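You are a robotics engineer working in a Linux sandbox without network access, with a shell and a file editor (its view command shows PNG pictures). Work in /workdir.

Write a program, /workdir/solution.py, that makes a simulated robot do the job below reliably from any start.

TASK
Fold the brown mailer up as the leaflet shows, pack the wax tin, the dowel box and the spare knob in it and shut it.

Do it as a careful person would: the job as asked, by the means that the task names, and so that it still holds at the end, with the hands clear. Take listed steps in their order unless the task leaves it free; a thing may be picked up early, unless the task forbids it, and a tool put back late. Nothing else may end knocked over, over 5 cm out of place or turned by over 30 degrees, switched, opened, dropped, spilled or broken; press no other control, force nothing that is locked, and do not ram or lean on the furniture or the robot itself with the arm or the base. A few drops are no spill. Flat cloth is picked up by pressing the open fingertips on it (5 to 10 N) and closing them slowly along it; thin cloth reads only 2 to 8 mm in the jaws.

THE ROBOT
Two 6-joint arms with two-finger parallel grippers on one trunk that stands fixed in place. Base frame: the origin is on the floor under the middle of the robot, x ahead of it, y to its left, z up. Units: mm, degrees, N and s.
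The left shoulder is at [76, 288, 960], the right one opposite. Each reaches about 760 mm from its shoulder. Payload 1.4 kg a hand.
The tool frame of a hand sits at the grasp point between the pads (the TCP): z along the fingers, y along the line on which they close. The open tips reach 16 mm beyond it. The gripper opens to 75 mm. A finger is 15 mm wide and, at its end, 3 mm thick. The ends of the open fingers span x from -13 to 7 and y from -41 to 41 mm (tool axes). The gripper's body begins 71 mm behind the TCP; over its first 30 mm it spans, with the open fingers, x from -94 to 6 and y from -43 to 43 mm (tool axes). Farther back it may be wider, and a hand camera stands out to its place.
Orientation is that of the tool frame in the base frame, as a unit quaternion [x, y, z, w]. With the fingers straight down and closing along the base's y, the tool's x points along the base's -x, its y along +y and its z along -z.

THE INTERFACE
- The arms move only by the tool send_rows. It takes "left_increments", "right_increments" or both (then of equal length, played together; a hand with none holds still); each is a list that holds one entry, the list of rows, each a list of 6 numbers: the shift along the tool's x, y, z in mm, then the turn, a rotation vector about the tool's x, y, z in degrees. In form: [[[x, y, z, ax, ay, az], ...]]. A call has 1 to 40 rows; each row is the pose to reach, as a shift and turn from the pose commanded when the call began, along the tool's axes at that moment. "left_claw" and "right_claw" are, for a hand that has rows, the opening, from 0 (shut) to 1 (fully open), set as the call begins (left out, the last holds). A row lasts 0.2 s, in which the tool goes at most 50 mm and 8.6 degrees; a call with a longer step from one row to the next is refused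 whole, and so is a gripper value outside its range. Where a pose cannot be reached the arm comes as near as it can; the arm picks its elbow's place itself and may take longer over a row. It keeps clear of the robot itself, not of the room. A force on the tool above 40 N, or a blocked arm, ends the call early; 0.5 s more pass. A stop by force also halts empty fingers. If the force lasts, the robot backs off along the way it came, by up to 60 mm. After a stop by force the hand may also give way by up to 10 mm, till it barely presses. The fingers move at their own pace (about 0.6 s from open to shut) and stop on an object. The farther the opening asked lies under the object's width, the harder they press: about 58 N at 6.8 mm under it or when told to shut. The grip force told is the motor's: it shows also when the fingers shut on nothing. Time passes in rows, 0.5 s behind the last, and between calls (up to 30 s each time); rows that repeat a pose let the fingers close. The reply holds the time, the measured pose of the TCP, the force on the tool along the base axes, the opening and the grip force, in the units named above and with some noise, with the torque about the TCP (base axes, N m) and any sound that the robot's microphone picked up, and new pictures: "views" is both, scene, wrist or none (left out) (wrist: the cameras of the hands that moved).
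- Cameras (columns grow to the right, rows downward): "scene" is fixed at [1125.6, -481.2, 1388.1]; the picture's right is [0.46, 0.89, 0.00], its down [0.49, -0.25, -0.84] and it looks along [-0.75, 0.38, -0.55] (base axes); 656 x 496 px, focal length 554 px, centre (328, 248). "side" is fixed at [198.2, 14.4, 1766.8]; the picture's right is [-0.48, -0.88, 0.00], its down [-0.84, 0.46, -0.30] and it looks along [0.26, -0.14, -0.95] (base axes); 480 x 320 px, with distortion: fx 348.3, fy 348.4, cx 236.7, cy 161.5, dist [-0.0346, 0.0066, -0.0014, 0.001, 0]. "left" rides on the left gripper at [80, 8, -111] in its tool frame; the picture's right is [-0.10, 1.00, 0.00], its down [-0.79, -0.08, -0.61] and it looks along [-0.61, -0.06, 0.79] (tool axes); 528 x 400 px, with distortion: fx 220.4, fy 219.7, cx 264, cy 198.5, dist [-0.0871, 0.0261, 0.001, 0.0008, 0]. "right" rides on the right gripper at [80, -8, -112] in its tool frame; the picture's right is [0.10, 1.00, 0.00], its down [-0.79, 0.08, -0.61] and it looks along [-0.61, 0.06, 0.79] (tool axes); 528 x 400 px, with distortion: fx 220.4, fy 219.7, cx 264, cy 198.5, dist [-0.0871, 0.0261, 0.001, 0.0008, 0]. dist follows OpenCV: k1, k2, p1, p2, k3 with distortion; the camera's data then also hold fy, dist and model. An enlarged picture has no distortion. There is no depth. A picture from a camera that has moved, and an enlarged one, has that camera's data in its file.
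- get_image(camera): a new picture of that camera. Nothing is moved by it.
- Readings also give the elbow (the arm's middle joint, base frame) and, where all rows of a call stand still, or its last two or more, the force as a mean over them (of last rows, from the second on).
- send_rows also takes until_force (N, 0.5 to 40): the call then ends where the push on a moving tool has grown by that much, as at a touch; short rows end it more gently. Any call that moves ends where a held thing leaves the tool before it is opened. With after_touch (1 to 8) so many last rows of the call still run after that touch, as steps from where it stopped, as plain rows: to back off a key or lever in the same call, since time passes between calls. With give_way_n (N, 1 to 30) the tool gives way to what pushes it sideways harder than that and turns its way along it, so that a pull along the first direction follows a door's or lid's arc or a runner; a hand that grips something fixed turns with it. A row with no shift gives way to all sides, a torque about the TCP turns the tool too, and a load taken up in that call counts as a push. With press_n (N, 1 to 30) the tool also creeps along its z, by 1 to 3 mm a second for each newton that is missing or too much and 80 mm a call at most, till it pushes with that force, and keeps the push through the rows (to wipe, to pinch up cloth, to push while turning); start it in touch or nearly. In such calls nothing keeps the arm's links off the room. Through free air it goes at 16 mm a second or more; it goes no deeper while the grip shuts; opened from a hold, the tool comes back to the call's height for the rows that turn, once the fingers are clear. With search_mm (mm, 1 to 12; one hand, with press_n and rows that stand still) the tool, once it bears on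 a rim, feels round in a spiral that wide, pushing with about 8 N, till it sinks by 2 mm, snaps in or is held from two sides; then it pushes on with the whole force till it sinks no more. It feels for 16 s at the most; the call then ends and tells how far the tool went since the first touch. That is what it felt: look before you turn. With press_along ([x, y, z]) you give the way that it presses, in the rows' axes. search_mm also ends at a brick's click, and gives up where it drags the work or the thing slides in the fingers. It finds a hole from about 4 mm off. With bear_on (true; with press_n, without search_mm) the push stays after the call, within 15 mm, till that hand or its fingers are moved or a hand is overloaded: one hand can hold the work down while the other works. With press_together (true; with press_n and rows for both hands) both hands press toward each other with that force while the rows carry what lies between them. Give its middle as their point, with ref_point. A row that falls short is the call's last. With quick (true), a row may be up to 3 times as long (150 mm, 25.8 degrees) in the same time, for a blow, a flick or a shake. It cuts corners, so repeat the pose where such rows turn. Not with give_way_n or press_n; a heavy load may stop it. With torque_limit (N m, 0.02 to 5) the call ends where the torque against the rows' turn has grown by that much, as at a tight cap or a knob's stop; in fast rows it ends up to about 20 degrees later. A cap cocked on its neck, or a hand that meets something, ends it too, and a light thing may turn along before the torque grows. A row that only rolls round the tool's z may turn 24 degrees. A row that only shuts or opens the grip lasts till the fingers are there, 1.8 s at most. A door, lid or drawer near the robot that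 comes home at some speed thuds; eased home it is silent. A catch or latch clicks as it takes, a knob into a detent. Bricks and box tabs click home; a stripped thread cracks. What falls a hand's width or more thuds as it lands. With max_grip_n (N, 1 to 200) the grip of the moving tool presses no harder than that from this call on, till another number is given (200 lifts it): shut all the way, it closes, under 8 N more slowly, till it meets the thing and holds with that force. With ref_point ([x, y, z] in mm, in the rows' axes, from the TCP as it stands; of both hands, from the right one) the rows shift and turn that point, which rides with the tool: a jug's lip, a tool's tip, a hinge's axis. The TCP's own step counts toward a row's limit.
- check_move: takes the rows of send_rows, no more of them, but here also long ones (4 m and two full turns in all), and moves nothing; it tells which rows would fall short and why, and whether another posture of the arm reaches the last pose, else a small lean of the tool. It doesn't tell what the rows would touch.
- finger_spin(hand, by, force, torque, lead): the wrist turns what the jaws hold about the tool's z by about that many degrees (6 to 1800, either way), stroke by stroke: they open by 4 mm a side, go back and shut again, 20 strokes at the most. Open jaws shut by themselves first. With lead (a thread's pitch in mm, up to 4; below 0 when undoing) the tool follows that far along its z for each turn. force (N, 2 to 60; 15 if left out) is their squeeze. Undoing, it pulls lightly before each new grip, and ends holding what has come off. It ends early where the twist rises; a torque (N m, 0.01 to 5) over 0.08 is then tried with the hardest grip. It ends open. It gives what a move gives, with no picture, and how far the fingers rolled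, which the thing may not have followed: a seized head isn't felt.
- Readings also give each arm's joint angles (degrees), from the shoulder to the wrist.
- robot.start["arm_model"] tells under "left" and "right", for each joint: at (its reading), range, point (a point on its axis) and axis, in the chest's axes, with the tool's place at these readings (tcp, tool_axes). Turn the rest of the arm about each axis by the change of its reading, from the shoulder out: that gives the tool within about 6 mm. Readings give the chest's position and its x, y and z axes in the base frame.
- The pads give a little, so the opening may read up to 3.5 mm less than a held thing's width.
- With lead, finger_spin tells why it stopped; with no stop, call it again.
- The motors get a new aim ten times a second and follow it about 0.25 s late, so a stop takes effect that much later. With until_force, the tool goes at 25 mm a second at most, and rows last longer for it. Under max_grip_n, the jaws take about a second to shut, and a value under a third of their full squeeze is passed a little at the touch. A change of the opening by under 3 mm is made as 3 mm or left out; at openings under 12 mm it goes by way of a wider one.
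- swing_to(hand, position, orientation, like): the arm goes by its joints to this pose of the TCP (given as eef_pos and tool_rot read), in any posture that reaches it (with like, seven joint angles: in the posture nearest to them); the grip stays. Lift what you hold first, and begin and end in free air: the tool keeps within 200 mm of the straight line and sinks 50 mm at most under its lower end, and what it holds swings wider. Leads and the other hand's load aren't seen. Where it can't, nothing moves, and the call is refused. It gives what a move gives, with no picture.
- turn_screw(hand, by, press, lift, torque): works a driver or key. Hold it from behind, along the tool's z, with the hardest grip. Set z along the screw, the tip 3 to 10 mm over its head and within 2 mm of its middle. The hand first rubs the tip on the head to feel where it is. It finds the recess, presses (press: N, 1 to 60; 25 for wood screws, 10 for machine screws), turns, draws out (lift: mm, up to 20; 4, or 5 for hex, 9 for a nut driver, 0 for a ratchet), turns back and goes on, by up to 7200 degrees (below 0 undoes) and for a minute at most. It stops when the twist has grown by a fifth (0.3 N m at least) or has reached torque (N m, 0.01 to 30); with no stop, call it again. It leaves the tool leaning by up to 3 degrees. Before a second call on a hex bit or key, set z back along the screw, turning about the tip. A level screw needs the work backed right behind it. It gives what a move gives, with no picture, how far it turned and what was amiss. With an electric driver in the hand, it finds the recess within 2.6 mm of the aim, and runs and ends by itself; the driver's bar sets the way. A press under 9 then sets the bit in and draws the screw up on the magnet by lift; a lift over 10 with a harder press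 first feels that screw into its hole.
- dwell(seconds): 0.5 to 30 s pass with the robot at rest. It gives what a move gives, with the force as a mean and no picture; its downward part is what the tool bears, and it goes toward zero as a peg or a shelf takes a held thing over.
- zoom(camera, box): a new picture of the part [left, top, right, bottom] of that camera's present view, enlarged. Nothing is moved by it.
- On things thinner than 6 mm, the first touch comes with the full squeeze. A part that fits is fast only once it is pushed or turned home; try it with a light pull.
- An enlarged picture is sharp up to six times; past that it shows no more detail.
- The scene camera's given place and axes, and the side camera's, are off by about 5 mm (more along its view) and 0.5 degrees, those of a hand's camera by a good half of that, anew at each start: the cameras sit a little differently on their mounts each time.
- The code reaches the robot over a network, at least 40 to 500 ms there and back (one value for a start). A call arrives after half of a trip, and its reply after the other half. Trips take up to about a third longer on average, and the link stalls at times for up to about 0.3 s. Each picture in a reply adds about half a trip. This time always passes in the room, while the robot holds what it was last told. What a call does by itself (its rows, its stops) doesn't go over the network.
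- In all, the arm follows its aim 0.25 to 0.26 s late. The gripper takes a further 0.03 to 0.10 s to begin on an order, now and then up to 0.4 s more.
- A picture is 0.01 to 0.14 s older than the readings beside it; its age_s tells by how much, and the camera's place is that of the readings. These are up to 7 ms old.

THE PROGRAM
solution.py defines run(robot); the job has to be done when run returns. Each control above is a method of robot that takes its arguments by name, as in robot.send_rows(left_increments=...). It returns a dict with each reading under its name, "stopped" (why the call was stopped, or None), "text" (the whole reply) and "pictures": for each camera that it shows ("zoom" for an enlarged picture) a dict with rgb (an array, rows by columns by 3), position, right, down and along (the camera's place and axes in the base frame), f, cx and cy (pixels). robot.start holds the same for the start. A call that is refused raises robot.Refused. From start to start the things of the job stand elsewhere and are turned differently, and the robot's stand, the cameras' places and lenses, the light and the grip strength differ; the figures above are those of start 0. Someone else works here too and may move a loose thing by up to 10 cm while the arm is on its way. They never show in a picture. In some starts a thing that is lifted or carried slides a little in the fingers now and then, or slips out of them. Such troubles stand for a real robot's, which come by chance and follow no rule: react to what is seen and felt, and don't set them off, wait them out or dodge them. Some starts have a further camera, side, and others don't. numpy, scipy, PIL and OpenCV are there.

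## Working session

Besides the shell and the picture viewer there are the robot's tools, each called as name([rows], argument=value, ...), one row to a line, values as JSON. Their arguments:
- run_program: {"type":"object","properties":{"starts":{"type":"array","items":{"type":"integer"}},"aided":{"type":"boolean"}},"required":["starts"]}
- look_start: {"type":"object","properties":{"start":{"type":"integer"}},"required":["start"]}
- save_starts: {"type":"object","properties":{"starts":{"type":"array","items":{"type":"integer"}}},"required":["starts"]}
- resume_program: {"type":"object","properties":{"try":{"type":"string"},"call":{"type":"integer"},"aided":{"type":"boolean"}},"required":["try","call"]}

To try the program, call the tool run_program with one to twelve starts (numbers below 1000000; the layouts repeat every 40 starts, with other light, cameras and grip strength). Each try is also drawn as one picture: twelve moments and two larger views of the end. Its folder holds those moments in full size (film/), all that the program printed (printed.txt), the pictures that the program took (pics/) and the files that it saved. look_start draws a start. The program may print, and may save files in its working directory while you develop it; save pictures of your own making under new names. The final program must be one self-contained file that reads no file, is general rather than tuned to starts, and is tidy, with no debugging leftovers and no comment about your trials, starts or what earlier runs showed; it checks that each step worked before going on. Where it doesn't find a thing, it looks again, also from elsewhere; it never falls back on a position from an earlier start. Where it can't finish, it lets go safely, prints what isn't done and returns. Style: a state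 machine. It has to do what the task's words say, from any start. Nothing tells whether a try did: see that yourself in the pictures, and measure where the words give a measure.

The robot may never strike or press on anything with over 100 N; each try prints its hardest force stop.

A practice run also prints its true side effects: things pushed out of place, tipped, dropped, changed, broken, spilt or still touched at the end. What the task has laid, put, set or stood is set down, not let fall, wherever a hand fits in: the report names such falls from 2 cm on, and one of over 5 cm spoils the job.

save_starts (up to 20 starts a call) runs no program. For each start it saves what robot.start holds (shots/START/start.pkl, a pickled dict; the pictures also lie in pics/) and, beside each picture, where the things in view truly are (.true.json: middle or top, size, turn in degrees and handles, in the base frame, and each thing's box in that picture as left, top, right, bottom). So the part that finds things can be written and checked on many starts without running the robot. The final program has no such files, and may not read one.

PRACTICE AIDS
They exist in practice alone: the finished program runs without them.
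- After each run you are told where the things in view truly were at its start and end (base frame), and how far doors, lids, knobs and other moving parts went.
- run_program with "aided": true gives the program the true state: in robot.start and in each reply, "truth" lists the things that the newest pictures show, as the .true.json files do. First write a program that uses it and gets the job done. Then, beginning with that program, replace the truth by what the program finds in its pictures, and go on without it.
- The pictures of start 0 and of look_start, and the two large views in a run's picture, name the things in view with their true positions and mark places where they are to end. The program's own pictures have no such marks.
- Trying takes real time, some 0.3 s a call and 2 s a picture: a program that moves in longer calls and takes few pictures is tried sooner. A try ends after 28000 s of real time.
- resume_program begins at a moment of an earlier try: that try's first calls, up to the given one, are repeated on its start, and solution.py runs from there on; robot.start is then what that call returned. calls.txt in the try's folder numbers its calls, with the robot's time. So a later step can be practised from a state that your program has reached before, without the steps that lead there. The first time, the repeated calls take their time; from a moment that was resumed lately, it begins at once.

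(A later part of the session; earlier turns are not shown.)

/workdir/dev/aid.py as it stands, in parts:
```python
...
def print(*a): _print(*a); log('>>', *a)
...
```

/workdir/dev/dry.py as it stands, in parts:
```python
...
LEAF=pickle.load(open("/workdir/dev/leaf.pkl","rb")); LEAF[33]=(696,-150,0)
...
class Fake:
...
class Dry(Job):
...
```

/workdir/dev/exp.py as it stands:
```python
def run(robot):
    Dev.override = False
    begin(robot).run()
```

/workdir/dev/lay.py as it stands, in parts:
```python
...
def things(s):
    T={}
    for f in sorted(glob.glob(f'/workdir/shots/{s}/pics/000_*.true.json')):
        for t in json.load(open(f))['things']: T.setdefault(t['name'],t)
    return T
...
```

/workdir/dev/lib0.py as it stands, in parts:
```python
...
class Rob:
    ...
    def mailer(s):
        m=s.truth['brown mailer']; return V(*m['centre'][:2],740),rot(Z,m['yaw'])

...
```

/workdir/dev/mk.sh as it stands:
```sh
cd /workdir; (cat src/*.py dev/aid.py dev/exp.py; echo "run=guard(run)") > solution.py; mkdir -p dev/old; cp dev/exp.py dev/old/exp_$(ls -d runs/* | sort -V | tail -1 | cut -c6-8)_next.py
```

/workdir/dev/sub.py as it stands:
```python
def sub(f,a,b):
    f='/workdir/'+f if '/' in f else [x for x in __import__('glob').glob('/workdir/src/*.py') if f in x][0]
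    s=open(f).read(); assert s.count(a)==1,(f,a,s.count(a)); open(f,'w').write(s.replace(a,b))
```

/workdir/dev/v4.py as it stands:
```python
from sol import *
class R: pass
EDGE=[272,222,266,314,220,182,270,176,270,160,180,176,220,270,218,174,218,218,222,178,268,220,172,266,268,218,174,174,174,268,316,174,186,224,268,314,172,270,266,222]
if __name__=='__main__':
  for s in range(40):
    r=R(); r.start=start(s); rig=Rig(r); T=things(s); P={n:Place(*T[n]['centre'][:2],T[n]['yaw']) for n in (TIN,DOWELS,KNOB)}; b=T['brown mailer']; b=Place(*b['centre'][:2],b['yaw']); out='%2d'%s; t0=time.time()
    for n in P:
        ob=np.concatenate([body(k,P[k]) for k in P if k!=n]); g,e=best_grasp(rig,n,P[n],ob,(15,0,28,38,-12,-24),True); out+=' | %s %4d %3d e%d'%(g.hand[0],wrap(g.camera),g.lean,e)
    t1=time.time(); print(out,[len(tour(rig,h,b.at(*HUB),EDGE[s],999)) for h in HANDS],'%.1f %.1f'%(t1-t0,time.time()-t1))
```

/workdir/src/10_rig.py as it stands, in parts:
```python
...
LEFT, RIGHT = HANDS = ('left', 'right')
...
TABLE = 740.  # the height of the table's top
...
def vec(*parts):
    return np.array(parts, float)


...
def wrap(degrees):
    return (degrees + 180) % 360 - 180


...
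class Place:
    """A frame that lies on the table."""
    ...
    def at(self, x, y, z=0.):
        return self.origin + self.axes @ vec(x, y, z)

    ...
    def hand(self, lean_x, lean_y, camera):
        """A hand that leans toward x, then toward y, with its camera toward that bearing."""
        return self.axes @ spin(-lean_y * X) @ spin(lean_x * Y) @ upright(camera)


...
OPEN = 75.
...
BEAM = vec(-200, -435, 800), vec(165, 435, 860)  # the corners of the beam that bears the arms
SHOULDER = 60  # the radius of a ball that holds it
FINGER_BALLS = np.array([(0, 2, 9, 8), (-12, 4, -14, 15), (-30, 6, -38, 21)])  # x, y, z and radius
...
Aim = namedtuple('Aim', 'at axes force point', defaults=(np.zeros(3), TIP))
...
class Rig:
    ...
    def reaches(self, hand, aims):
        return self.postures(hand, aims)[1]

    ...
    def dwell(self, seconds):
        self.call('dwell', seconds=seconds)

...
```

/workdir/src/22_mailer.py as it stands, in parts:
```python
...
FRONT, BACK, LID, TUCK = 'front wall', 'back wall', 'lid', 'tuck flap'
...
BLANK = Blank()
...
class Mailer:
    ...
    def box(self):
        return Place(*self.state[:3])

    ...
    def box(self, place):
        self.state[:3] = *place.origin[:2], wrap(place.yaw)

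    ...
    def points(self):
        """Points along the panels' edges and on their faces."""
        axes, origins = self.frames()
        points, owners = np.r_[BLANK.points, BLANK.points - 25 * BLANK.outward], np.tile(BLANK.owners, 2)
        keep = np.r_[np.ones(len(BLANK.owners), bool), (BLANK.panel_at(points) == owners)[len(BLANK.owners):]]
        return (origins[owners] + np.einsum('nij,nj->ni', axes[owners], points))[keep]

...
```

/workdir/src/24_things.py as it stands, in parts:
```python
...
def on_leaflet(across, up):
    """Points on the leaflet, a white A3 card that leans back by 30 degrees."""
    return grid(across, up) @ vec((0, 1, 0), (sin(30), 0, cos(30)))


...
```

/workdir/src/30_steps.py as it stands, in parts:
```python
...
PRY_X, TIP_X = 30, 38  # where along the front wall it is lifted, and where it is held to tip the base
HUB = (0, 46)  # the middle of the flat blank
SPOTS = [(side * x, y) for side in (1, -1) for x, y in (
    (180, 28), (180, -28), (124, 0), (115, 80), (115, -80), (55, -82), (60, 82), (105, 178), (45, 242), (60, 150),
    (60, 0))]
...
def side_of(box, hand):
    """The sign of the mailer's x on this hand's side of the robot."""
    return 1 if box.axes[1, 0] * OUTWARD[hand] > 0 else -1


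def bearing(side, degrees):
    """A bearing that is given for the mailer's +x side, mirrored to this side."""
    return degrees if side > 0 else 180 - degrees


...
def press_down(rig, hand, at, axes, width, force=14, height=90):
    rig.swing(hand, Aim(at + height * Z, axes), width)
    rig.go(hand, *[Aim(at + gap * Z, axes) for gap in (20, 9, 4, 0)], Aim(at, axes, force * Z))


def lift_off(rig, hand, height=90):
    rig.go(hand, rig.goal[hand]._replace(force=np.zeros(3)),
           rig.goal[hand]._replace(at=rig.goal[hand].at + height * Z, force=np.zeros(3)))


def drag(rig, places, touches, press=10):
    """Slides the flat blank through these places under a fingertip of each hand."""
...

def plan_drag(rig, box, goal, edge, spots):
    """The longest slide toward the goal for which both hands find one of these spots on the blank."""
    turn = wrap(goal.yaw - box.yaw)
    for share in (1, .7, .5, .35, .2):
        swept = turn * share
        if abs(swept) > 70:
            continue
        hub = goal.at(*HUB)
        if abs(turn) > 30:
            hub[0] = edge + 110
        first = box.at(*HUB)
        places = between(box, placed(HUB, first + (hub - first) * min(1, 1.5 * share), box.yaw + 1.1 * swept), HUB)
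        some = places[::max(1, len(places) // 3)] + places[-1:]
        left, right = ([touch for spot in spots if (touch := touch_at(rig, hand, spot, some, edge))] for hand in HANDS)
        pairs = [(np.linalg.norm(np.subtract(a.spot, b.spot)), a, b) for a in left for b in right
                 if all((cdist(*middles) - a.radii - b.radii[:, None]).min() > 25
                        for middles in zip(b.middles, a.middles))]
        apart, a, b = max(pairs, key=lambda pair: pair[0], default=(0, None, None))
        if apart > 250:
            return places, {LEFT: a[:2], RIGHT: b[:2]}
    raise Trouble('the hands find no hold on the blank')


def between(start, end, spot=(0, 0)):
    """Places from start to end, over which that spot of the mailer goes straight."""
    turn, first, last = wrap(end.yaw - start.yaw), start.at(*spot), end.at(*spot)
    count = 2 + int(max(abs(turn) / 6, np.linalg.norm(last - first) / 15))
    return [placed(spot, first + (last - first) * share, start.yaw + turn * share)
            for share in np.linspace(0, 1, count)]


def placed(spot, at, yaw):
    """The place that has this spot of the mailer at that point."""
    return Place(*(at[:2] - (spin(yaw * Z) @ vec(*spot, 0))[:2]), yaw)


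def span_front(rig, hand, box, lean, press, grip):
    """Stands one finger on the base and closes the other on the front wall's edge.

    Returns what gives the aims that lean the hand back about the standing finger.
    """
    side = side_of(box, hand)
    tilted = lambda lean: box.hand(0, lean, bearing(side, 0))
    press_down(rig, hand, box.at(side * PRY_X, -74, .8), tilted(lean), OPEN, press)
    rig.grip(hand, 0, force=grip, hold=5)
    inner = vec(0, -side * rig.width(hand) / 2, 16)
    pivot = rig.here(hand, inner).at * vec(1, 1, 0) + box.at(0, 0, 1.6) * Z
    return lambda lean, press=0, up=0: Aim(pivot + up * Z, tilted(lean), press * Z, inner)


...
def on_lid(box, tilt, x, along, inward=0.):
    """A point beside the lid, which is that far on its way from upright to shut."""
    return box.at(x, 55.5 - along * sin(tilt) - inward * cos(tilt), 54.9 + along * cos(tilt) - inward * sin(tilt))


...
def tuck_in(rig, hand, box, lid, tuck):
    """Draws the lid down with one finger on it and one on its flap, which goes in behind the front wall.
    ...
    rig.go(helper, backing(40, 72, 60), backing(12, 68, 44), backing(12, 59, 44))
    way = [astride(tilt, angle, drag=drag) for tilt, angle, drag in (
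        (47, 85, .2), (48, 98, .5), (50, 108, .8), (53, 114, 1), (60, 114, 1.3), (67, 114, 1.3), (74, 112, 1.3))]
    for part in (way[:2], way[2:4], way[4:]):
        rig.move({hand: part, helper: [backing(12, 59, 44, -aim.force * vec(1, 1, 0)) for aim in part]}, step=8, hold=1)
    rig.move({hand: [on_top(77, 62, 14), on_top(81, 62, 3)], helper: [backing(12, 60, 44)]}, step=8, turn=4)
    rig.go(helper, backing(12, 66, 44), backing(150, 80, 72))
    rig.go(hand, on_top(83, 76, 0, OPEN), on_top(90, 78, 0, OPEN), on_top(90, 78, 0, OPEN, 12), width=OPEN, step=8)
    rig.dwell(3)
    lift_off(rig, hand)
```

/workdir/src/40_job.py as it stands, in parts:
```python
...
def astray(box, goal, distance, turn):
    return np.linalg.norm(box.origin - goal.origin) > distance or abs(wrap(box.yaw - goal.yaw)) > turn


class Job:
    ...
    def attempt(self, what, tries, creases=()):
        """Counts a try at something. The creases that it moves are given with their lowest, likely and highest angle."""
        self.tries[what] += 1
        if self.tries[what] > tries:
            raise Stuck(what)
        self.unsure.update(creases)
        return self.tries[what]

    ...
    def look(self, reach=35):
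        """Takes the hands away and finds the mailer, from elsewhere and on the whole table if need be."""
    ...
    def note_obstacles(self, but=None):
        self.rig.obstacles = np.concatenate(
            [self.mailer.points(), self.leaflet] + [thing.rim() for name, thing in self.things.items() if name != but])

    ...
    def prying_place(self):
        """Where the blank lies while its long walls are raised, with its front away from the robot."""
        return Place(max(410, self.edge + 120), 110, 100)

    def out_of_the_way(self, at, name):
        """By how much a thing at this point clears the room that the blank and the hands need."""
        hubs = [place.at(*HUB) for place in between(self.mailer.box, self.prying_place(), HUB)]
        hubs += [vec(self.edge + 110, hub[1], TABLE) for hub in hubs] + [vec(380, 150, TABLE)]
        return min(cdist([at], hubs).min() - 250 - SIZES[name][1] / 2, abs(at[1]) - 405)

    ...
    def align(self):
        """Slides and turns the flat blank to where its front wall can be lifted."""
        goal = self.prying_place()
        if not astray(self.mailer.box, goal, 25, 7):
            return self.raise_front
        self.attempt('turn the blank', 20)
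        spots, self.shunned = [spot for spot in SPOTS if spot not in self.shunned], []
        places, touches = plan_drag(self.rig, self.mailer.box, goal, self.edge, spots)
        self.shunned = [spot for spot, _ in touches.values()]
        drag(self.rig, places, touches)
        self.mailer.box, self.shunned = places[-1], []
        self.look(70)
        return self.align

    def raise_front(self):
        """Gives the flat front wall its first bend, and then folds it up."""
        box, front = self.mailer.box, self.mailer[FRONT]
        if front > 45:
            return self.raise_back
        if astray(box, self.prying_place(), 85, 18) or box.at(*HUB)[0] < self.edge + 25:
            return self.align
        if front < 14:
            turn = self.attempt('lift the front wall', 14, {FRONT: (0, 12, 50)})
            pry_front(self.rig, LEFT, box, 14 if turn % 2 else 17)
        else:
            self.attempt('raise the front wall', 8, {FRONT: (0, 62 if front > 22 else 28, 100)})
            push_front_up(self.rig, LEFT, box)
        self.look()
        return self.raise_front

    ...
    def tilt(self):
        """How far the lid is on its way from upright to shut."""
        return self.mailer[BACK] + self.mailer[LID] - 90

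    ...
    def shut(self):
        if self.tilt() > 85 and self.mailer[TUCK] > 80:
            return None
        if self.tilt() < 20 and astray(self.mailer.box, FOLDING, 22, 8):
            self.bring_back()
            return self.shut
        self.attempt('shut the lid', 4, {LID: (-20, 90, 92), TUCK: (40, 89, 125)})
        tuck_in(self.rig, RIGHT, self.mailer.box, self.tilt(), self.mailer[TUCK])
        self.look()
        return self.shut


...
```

```bash
cd /workdir/dev && cat > e1.py <<'EOF'
from sub import sub
sub('10_',"SHOULDER = 60","COLUMN = 80  # the radius of the column under it\nSHOULDER = 60")
sub('10_',"# the radius of a ball that holds it","# the radius of a ball that holds a shoulder")
sub('30_','''def plan_drag(rig, box, goal, edge, spots):
    """The longest slide toward the goal for which both hands find one of these spots on the blank."""
    turn = wrap(goal.yaw - box.yaw)
    for share in (1, .7, .5, .35, .2):
        swept = turn * share
        if abs(swept) > 70:
            continue
        hub = goal.at(*HUB)
        if abs(turn) > 30:
            hub[0] = edge + 110
        first = box.at(*HUB)
        places = between(box, placed(HUB, first + (hub - first) * min(1, 1.5 * share), box.yaw + 1.1 * swept), HUB)
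        some''','''def blank_room(places, leaflet):
    """How far the flat blank stays from the robot's column and from the leaflet at these places."""
    rim = np.concatenate([place.origin + BLANK.points @ place.axes.T for place in places])
    return min(np.linalg.norm(rim[:, :2], axis=1).min() - COLUMN, cdist(rim, leaflet).min(initial=np.inf))


def turning_x(edge):
    """Where the blank's middle lies best while it is turned: within easy reach, yet clear of the column."""
    return max(edge + 110, COLUMN + 245)


def slides(box, goal, edge, leaflet):
    """Slides toward the goal, the roomy and long ones first."""
    turn, first, hub = wrap(goal.yaw - box.yaw), box.at(*HUB), goal.at(*HUB)
    if abs(turn) > 30:
        hub[0] = turning_x(edge)
    found = []
    for share, shift in ((1, 1), (.7, 1), (.5, .75), (.35, .5), (.2, .3), (.05, .4)):
        if abs(turn * share) <= 70:
            ways = [between(box, placed(HUB, first + (hub - first) * shift + x * X, box.yaw + 1.1 * turn * share), HUB)
                    for x in (0, 15, -15, 30, 50)]
            found.append(max(((min(blank_room(way[1:], leaflet), 20), way) for way in ways), key=lambda pair: pair[0]))
    return [way for _, way in sorted(found, key=lambda pair: -min(pair[0], 12))]


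def plan_drag(rig, slides, edge, spots):
    """The first of the slides for which both hands find one of these spots on the blank, and their touches."""
    for places in slides:
        some''')
sub('30_',"""    press_down(rig, hand, box.at(side * PRY_X, -74, .8), tilted(lean), OPEN, press)
""","""    press_down(rig, hand, box.at(side * PRY_X, -74, .8), tilted(lean), OPEN, press, 70)
""")
sub('30_','''def span_front(rig''','''def reaches_front(rig, hand, box):
    """Whether the hand gets over the flat front wall with its fingers straight down."""
    side = side_of(box, hand)
    return rig.reaches(hand, [Aim(box.at(side * PRY_X, -74, 90), box.hand(0, -2, bearing(side, 0)))]) > 3


def span_front(rig''')
sub('40_','''        return Place(max(410, self.edge + 120), 110, 100)
''','''        farther = max(0, self.edge - 290)
        return Place(410 + farther, 110 + farther, 100)
''')
sub('40_',"vec(self.edge + 110, hub[1], TABLE)","vec(turning_x(self.edge), hub[1], TABLE)")
sub('40_','''        goal = self.prying_place()
        if not astray(self.mailer.box, goal, 25, 7):
            return self.raise_front
        self.attempt('turn the blank', 20)
        spots, self.shunned = [spot for spot in SPOTS if spot not in self.shunned], []
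        places, touches = plan_drag(self.rig, self.mailer.box, goal, self.edge, spots)
        self.shunned = [spot for spot, _ in touches.values()]
        drag(self.rig, places, touches)
        self.mailer.box, self.shunned = places[-1], []
        self.look(70)
        return self.align
''','''        box, goal = self.mailer.box, self.prying_place()
        if not astray(box, goal, 25, 7) and reaches_front(self.rig, LEFT, box):
            return self.raise_front
        self.attempt('turn the blank', 20)
        spots, self.shunned = [spot for spot in SPOTS if spot not in self.shunned], []
        places, touches = plan_drag(self.rig, slides(box, goal, self.edge, self.leaflet), self.edge, spots)
        self.shunned = [spot for spot, _ in touches.values()]
        drag(self.rig, places, touches)
        self.mailer.box = places[-1]
        self.look(70)
        if not astray(self.mailer.box, places[-1], 50, 20):
            self.shunned = []
        return self.align
''')
sub('40_','''        if astray(box, self.prying_place(), 85, 18) or box.at(*HUB)[0] < self.edge + 25:
            return self.align''','''        if (astray(box, self.prying_place(), 85, 18) or box.at(*HUB)[0] < self.edge + 25
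                or not reaches_front(self.rig, LEFT, box)):
            return self.align''')
sub('30_','''    rig.dwell(3)
    lift_off(rig, hand)''','''    rig.dwell(3)
    lift_off(rig, hand)


def press_lid(rig, hand, box):
    """Presses a lid home whose flap is already behind the front wall."""
    side = side_of(box, hand)
    press_down(rig, hand, on_lid(box, 90, side * 18, 78, -1), box.hand(side * 35, 0, bearing(side, 0)), 0, 12)
    rig.dwell(3)
    lift_off(rig, hand)''')
sub('40_',"""        tuck_in(self.rig, RIGHT, self.mailer.box, self.tilt(), self.mailer[TUCK])
""","""        if self.tilt() > 66:
            press_lid(self.rig, RIGHT, self.mailer.box)
        else:
            tuck_in(self.rig, RIGHT, self.mailer.box, self.tilt(), self.mailer[TUCK])
""")
EOF
python e1.py; sed -n 1,95p ../src/22_mailer.py
```

```text
# ------------------------------------------------------------------ seeing the mailer

FRONT, BACK, LID, TUCK = 'front wall', 'back wall', 'lid', 'tuck flap'
FRONT_EAR, BACK_EAR, WING, OUTER, TOP, INNER = 'front ear', 'back ear', 'wing', 'outer wall', 'wall top', 'inner wall'
Panel = namedtuple('Panel', 'parent pivot axis outline')


def cut_panels():
    """The blank's panels, each with its crease. Those that come in pairs are named with their side."""
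    def both_sides(half):
        return [(x, y) for x, y in half] + [(-x, y) for x, y in half[::-1]]

    corner = [(61.3 + 22 * cos(angle), 247.2 + 22 * sin(angle)) for angle in range(0, 91, 18)]
    notch = [(11 * cos(angle), 11 * sin(angle) - 109.3) for angle in (0, 45, 80)]
    ear = [(93.4, 57.7), (143, 57.7), (145.5, 60.5), (145.5, 92), (120, 106), (93.4, 108.5)]
    wing = [(87.4, 216), (133.4, 200), (133.4, 165), (130, 152), (122, 139), (112, 125.5), (100, 115.5), (87.4, 111)]
    panels = {'base': Panel(None, None, None, both_sides([(95.7, -56), (95.7, 56)])),
              FRONT: Panel('base', -56 * Y, -X, both_sides([(93.4, -56), (93.4, -109.3)] + notch)),
              BACK: Panel('base', 56 * Y, X, both_sides([(93.4, 56), (93.4, 110.1)])),
              LID: Panel(BACK, 110.1 * Y, X, both_sides([(87.4, 110.1), (87.4, 219.6)])),
              TUCK: Panel(LID, 219.6 * Y, X, both_sides([(83.3, 219.6)] + corner))}
    for side in (1, -1):
        for name, parent, outline in (
                (FRONT_EAR, FRONT, [(x, -y) for x, y in ear]), (BACK_EAR, BACK, ear), (WING, LID, wing),
                (OUTER, 'base', [(95.7, -56), (149.8, -56), (149.8, 56), (95.7, 56)]),
                (TOP, (OUTER, side), [(149.8, -54), (154.6, -54), (154.6, 54), (149.8, 54)]),
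                (INNER, (TOP, side), [(154.6, -53.5), (207.7, -51), (207.7, 51), (154.6, 53.5)])):
            panels[name, side] = Panel(parent, side * outline[0][0] * X, -side * Y, [(side * x, y) for x, y in outline])
    return panels


class Blank:
    """The flat blank as the cameras need it: a map of its panels and points along their edges."""

    CORNER = vec(-215, -115)

    def __init__(self, spacing=7):
        self.panels = cut_panels()
        self.index = {name: k for k, name in enumerate(self.panels)}
        self.moves = np.eye(len(self.panels))  # which panel goes along with which crease
        self.map = np.full((780, 860), -1, np.int16)
        edges = []
        for k, panel in enumerate(self.panels.values()):
            if panel.parent:
                self.moves[k] += self.moves[self.index[panel.parent]]
            outline = np.array(panel.outline, np.float32)
            cv2.fillPoly(self.map, [np.rint((outline - self.CORNER) * 2).astype(np.int32)], k)
            turning = np.sign(cv2.contourArea(outline, oriented=True))
            for start, end in zip(outline, np.roll(outline, -1, 0)):
                count, (dx, dy) = round(np.linalg.norm(end - start) / spacing), turning * unit(end - start)
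                edges += [(k, *(start + (end - start) * (n + .5) / count), 0, dy, -dx, 0) for n in range(count)]
        edges = np.array(edges)
        self.owners, self.points, self.outward = edges[:, 0].astype(int), edges[:, 1:4], edges[:, 4:]

    def panel_at(self, points):
        cells = np.clip((points[..., :2] - self.CORNER) * 2 + .5, 0, (859, 779)).astype(int)
        return self.map[cells[..., 1], cells[..., 0]]


BLANK = Blank()
Edges = namedtuple('Edges', 'owners points pixels across scale bare')
SLACK = vec(1, 1, 1, .15, .15, .15)  # how far off a calibrated camera may be


class Mailer:
    """What is known of the mailer: x, y and yaw of its base, then the angle of each crease."""

    def __init__(self):
        self.state = np.zeros(2 + len(BLANK.panels))

    def __getitem__(self, crease):
        return self.state[2 + BLANK.index[crease]]

    def __setitem__(self, crease, angle):
        self.state[2 + BLANK.index[crease]] = angle

    @property
    def box(self):
        return Place(*self.state[:3])

    @box.setter
    def box(self, place):
        self.state[:3] = *place.origin[:2], wrap(place.yaw)

    def frames(self):
        """The axes and the origin of the blank's frame, as each panel has carried it along."""
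        axes, origins = [self.box.axes], [self.box.at(0, 0, .8)]
        for panel, angle in zip(list(BLANK.panels.values())[1:], self.state[3:]):
            parent, turn = BLANK.index[panel.parent], spin(panel.axis * angle)
            axes.append(axes[parent] @ turn)
            origins.append(origins[parent] + axes[parent] @ (panel.pivot - turn @ panel.pivot))
        return np.array(axes), np.array(origins)
```

```bash
cd /workdir/dev && cat > t20.py <<'EOF'
from dry import *
def one2(a):
    n,pose=a
    rng=np.random.default_rng(n); rb=Fake(n,rng); j=rb.job=Dry(rb); j.edge=rb.edge; b=things(n)['brown mailer']; box=Place(*(pose or (*b['centre'][:2],b['yaw'])))
    lf=Place(*LEAF[n]); j.leaflet=lf.origin+on_leaflet(np.linspace(-215,215,19),np.linspace(0,300,13))@lf.axes.T
    goal=j.prying_place(); out=[]; none=np.zeros((0,3))
    leaf=lambda P:min(cdist(p.origin+BLANK.points@p.axes.T,j.leaflet).min() for p in P)
    s='%d e%d yaw%d c%.0f l%.0f:'%(n,j.edge,box.yaw,blank_room([box],none),leaf([box]))
    for k in range(12):
        if not astray(box,goal,25,7) and reaches_front(j.rig,LEFT,box): break
        j.mailer.box=box; j.note_obstacles()
        try: P,t=plan_drag(j.rig,slides(box,goal,j.edge,j.leaflet),j.edge,SPOTS)
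        except Trouble: s+=' NOHOLD'; break
        s+=' [%.0f c%.0f l%.0f]'%(wrap(P[-1].yaw-box.yaw),min(99,blank_room(P[1:],none)),min(99,leaf(P[1:])))
        box=Place(*(P[-1].origin[:2]+rng.normal(0,7,2)),P[-1].yaw-.1*wrap(P[-1].yaw-box.yaw))
    return s
if __name__=='__main__':
    from multiprocessing import Pool
    A=[(36,(199,-34,-118)),(36,(204,-84,-143))]+[(n,None) for n in range(40) if EDGE[n]<230 or EDGE[n]>300]
    for s in Pool(2).imap(one2,A): print(s,flush=True)
EOF
time timeout 570 python t20.py
```

```text
36 e172 yaw-118 c2 l132: [-8 c7 l65] [-74 c22 l69] [-75 c29 l63] [-1 c53 l92]
36 e172 yaw-143 c3 l140: [-6 c1 l86] [-61 c14 l38] [-62 c30 l40] [-1 c53 l92]
1 e222 yaw-74 c160 l53: [67 c68 l60] [63 c73 l99] [63 c39 l99] [1 c61 l99]
3 e314 yaw-82 c292 l14: [-69 c99 l22] [-64 c99 l96] [-45 c99 l99] [-20 c99 l99]
4 e220 yaw125 c60 l110: [-28 c49 l99]
5 e182 yaw63 c60 l123: [41 c23 l99] [0 c39 l99]
7 e176 yaw-160 c111 l53: [-77 c29 l52] [-34 c31 l99] [-0 c46 l99]
9 e160 yaw-61 c145 l16: [62 c44 l23] [58 c43 l22] [58 c28 l54] [1 c52 l20]
10 e180 yaw-10 c142 l39: [60 c73 l41] [61 c30 l99] [1 c40 l99]
11 e176 yaw-178 c78 l91: [-63 c31 l82] [-28 c42 l99]
12 e220 yaw-105 c139 l75: [-60 c67 l77] [-56 c70 l99] [-56 c35 l99] [-1 c61 l99]
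14 e218 yaw37 c204 l10: [69 c40 l30] [1 c52 l99]
15 e174 yaw-111 c128 l20: [-57 c54 l24] [-75 c29 l74] [-33 c38 l98]
16 e218 yaw132 c55 l141: [-35 c28 l99] [-0 c47 l99]
17 e218 yaw-94 c145 l65: [-64 c48 l64] [-60 c62 l97] [-60 c32 l99] [-1 c37 l99]
18 e222 yaw77 c102 l138: [25 c73 l99]
19 e178 yaw-66 c61 l56: [64 c29 l62] [60 c34 l61] [60 c28 l90] [1 c49 l76]
21 e220 yaw-145 c213 l4: [-63 c84 l16] [-64 c35 l99] [-1 c41 l99]
22 e172 yaw-88 c170 l2: [-9 c99 l2] [-63 c46 l30] [-59 c53 l72] [-59 c30 l59] [-1 c53 l84]
25 e218 yaw-9 c96 l86: [60 c77 l85] [61 c35 l99] [1 c45 l99]
26 e174 yaw-171 c187 l10: [-49 c67 l19] [-49 c30 l99] [-0 c54 l99]
27 e174 yaw-114 c86 l56: [-56 c21 l54] [-73 c29 l28] [-32 c41 l54]
28 e174 yaw169 c97 l85: [-76 c29 l74] [-1 c38 l89]
30 e316 yaw-145 c181 l92: [-63 c99 l78] [-45 c99 l77] [-20 c99 l99]
31 e174 yaw117 c46 l121: [-19 c22 l89]
32 e186 yaw-53 c27 l91: [59 c22 l36] [77 c43 l26] [34 c30 l99] [0 c39 l83]
33 e224 yaw-100 c189 l39: [-62 c99 l43] [-58 c81 l99] [-58 c39 l99] [-1 c47 l99]
35 e314 yaw-55 c217 l43: [60 c99 l54] [56 c99 l82] [56 c99 l99] [1 c99 l99]
36 e172 yaw-109 c78 l63: [-58 c25 l59] [-76 c29 l82] [-33 c29 l97] [-0 c53 l92]
39 e222 yaw-14 c137 l49: [63 c99 l54] [63 c42 l99] [1 c52 l99]
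real	2m52.172s
user	5m35.191s
sys	0m0.333s
```

```bash
cd /workdir && sh dev/mk.sh && tar cf dev/bak/src_ctx15a.tar src
```

```text
(no output)
```

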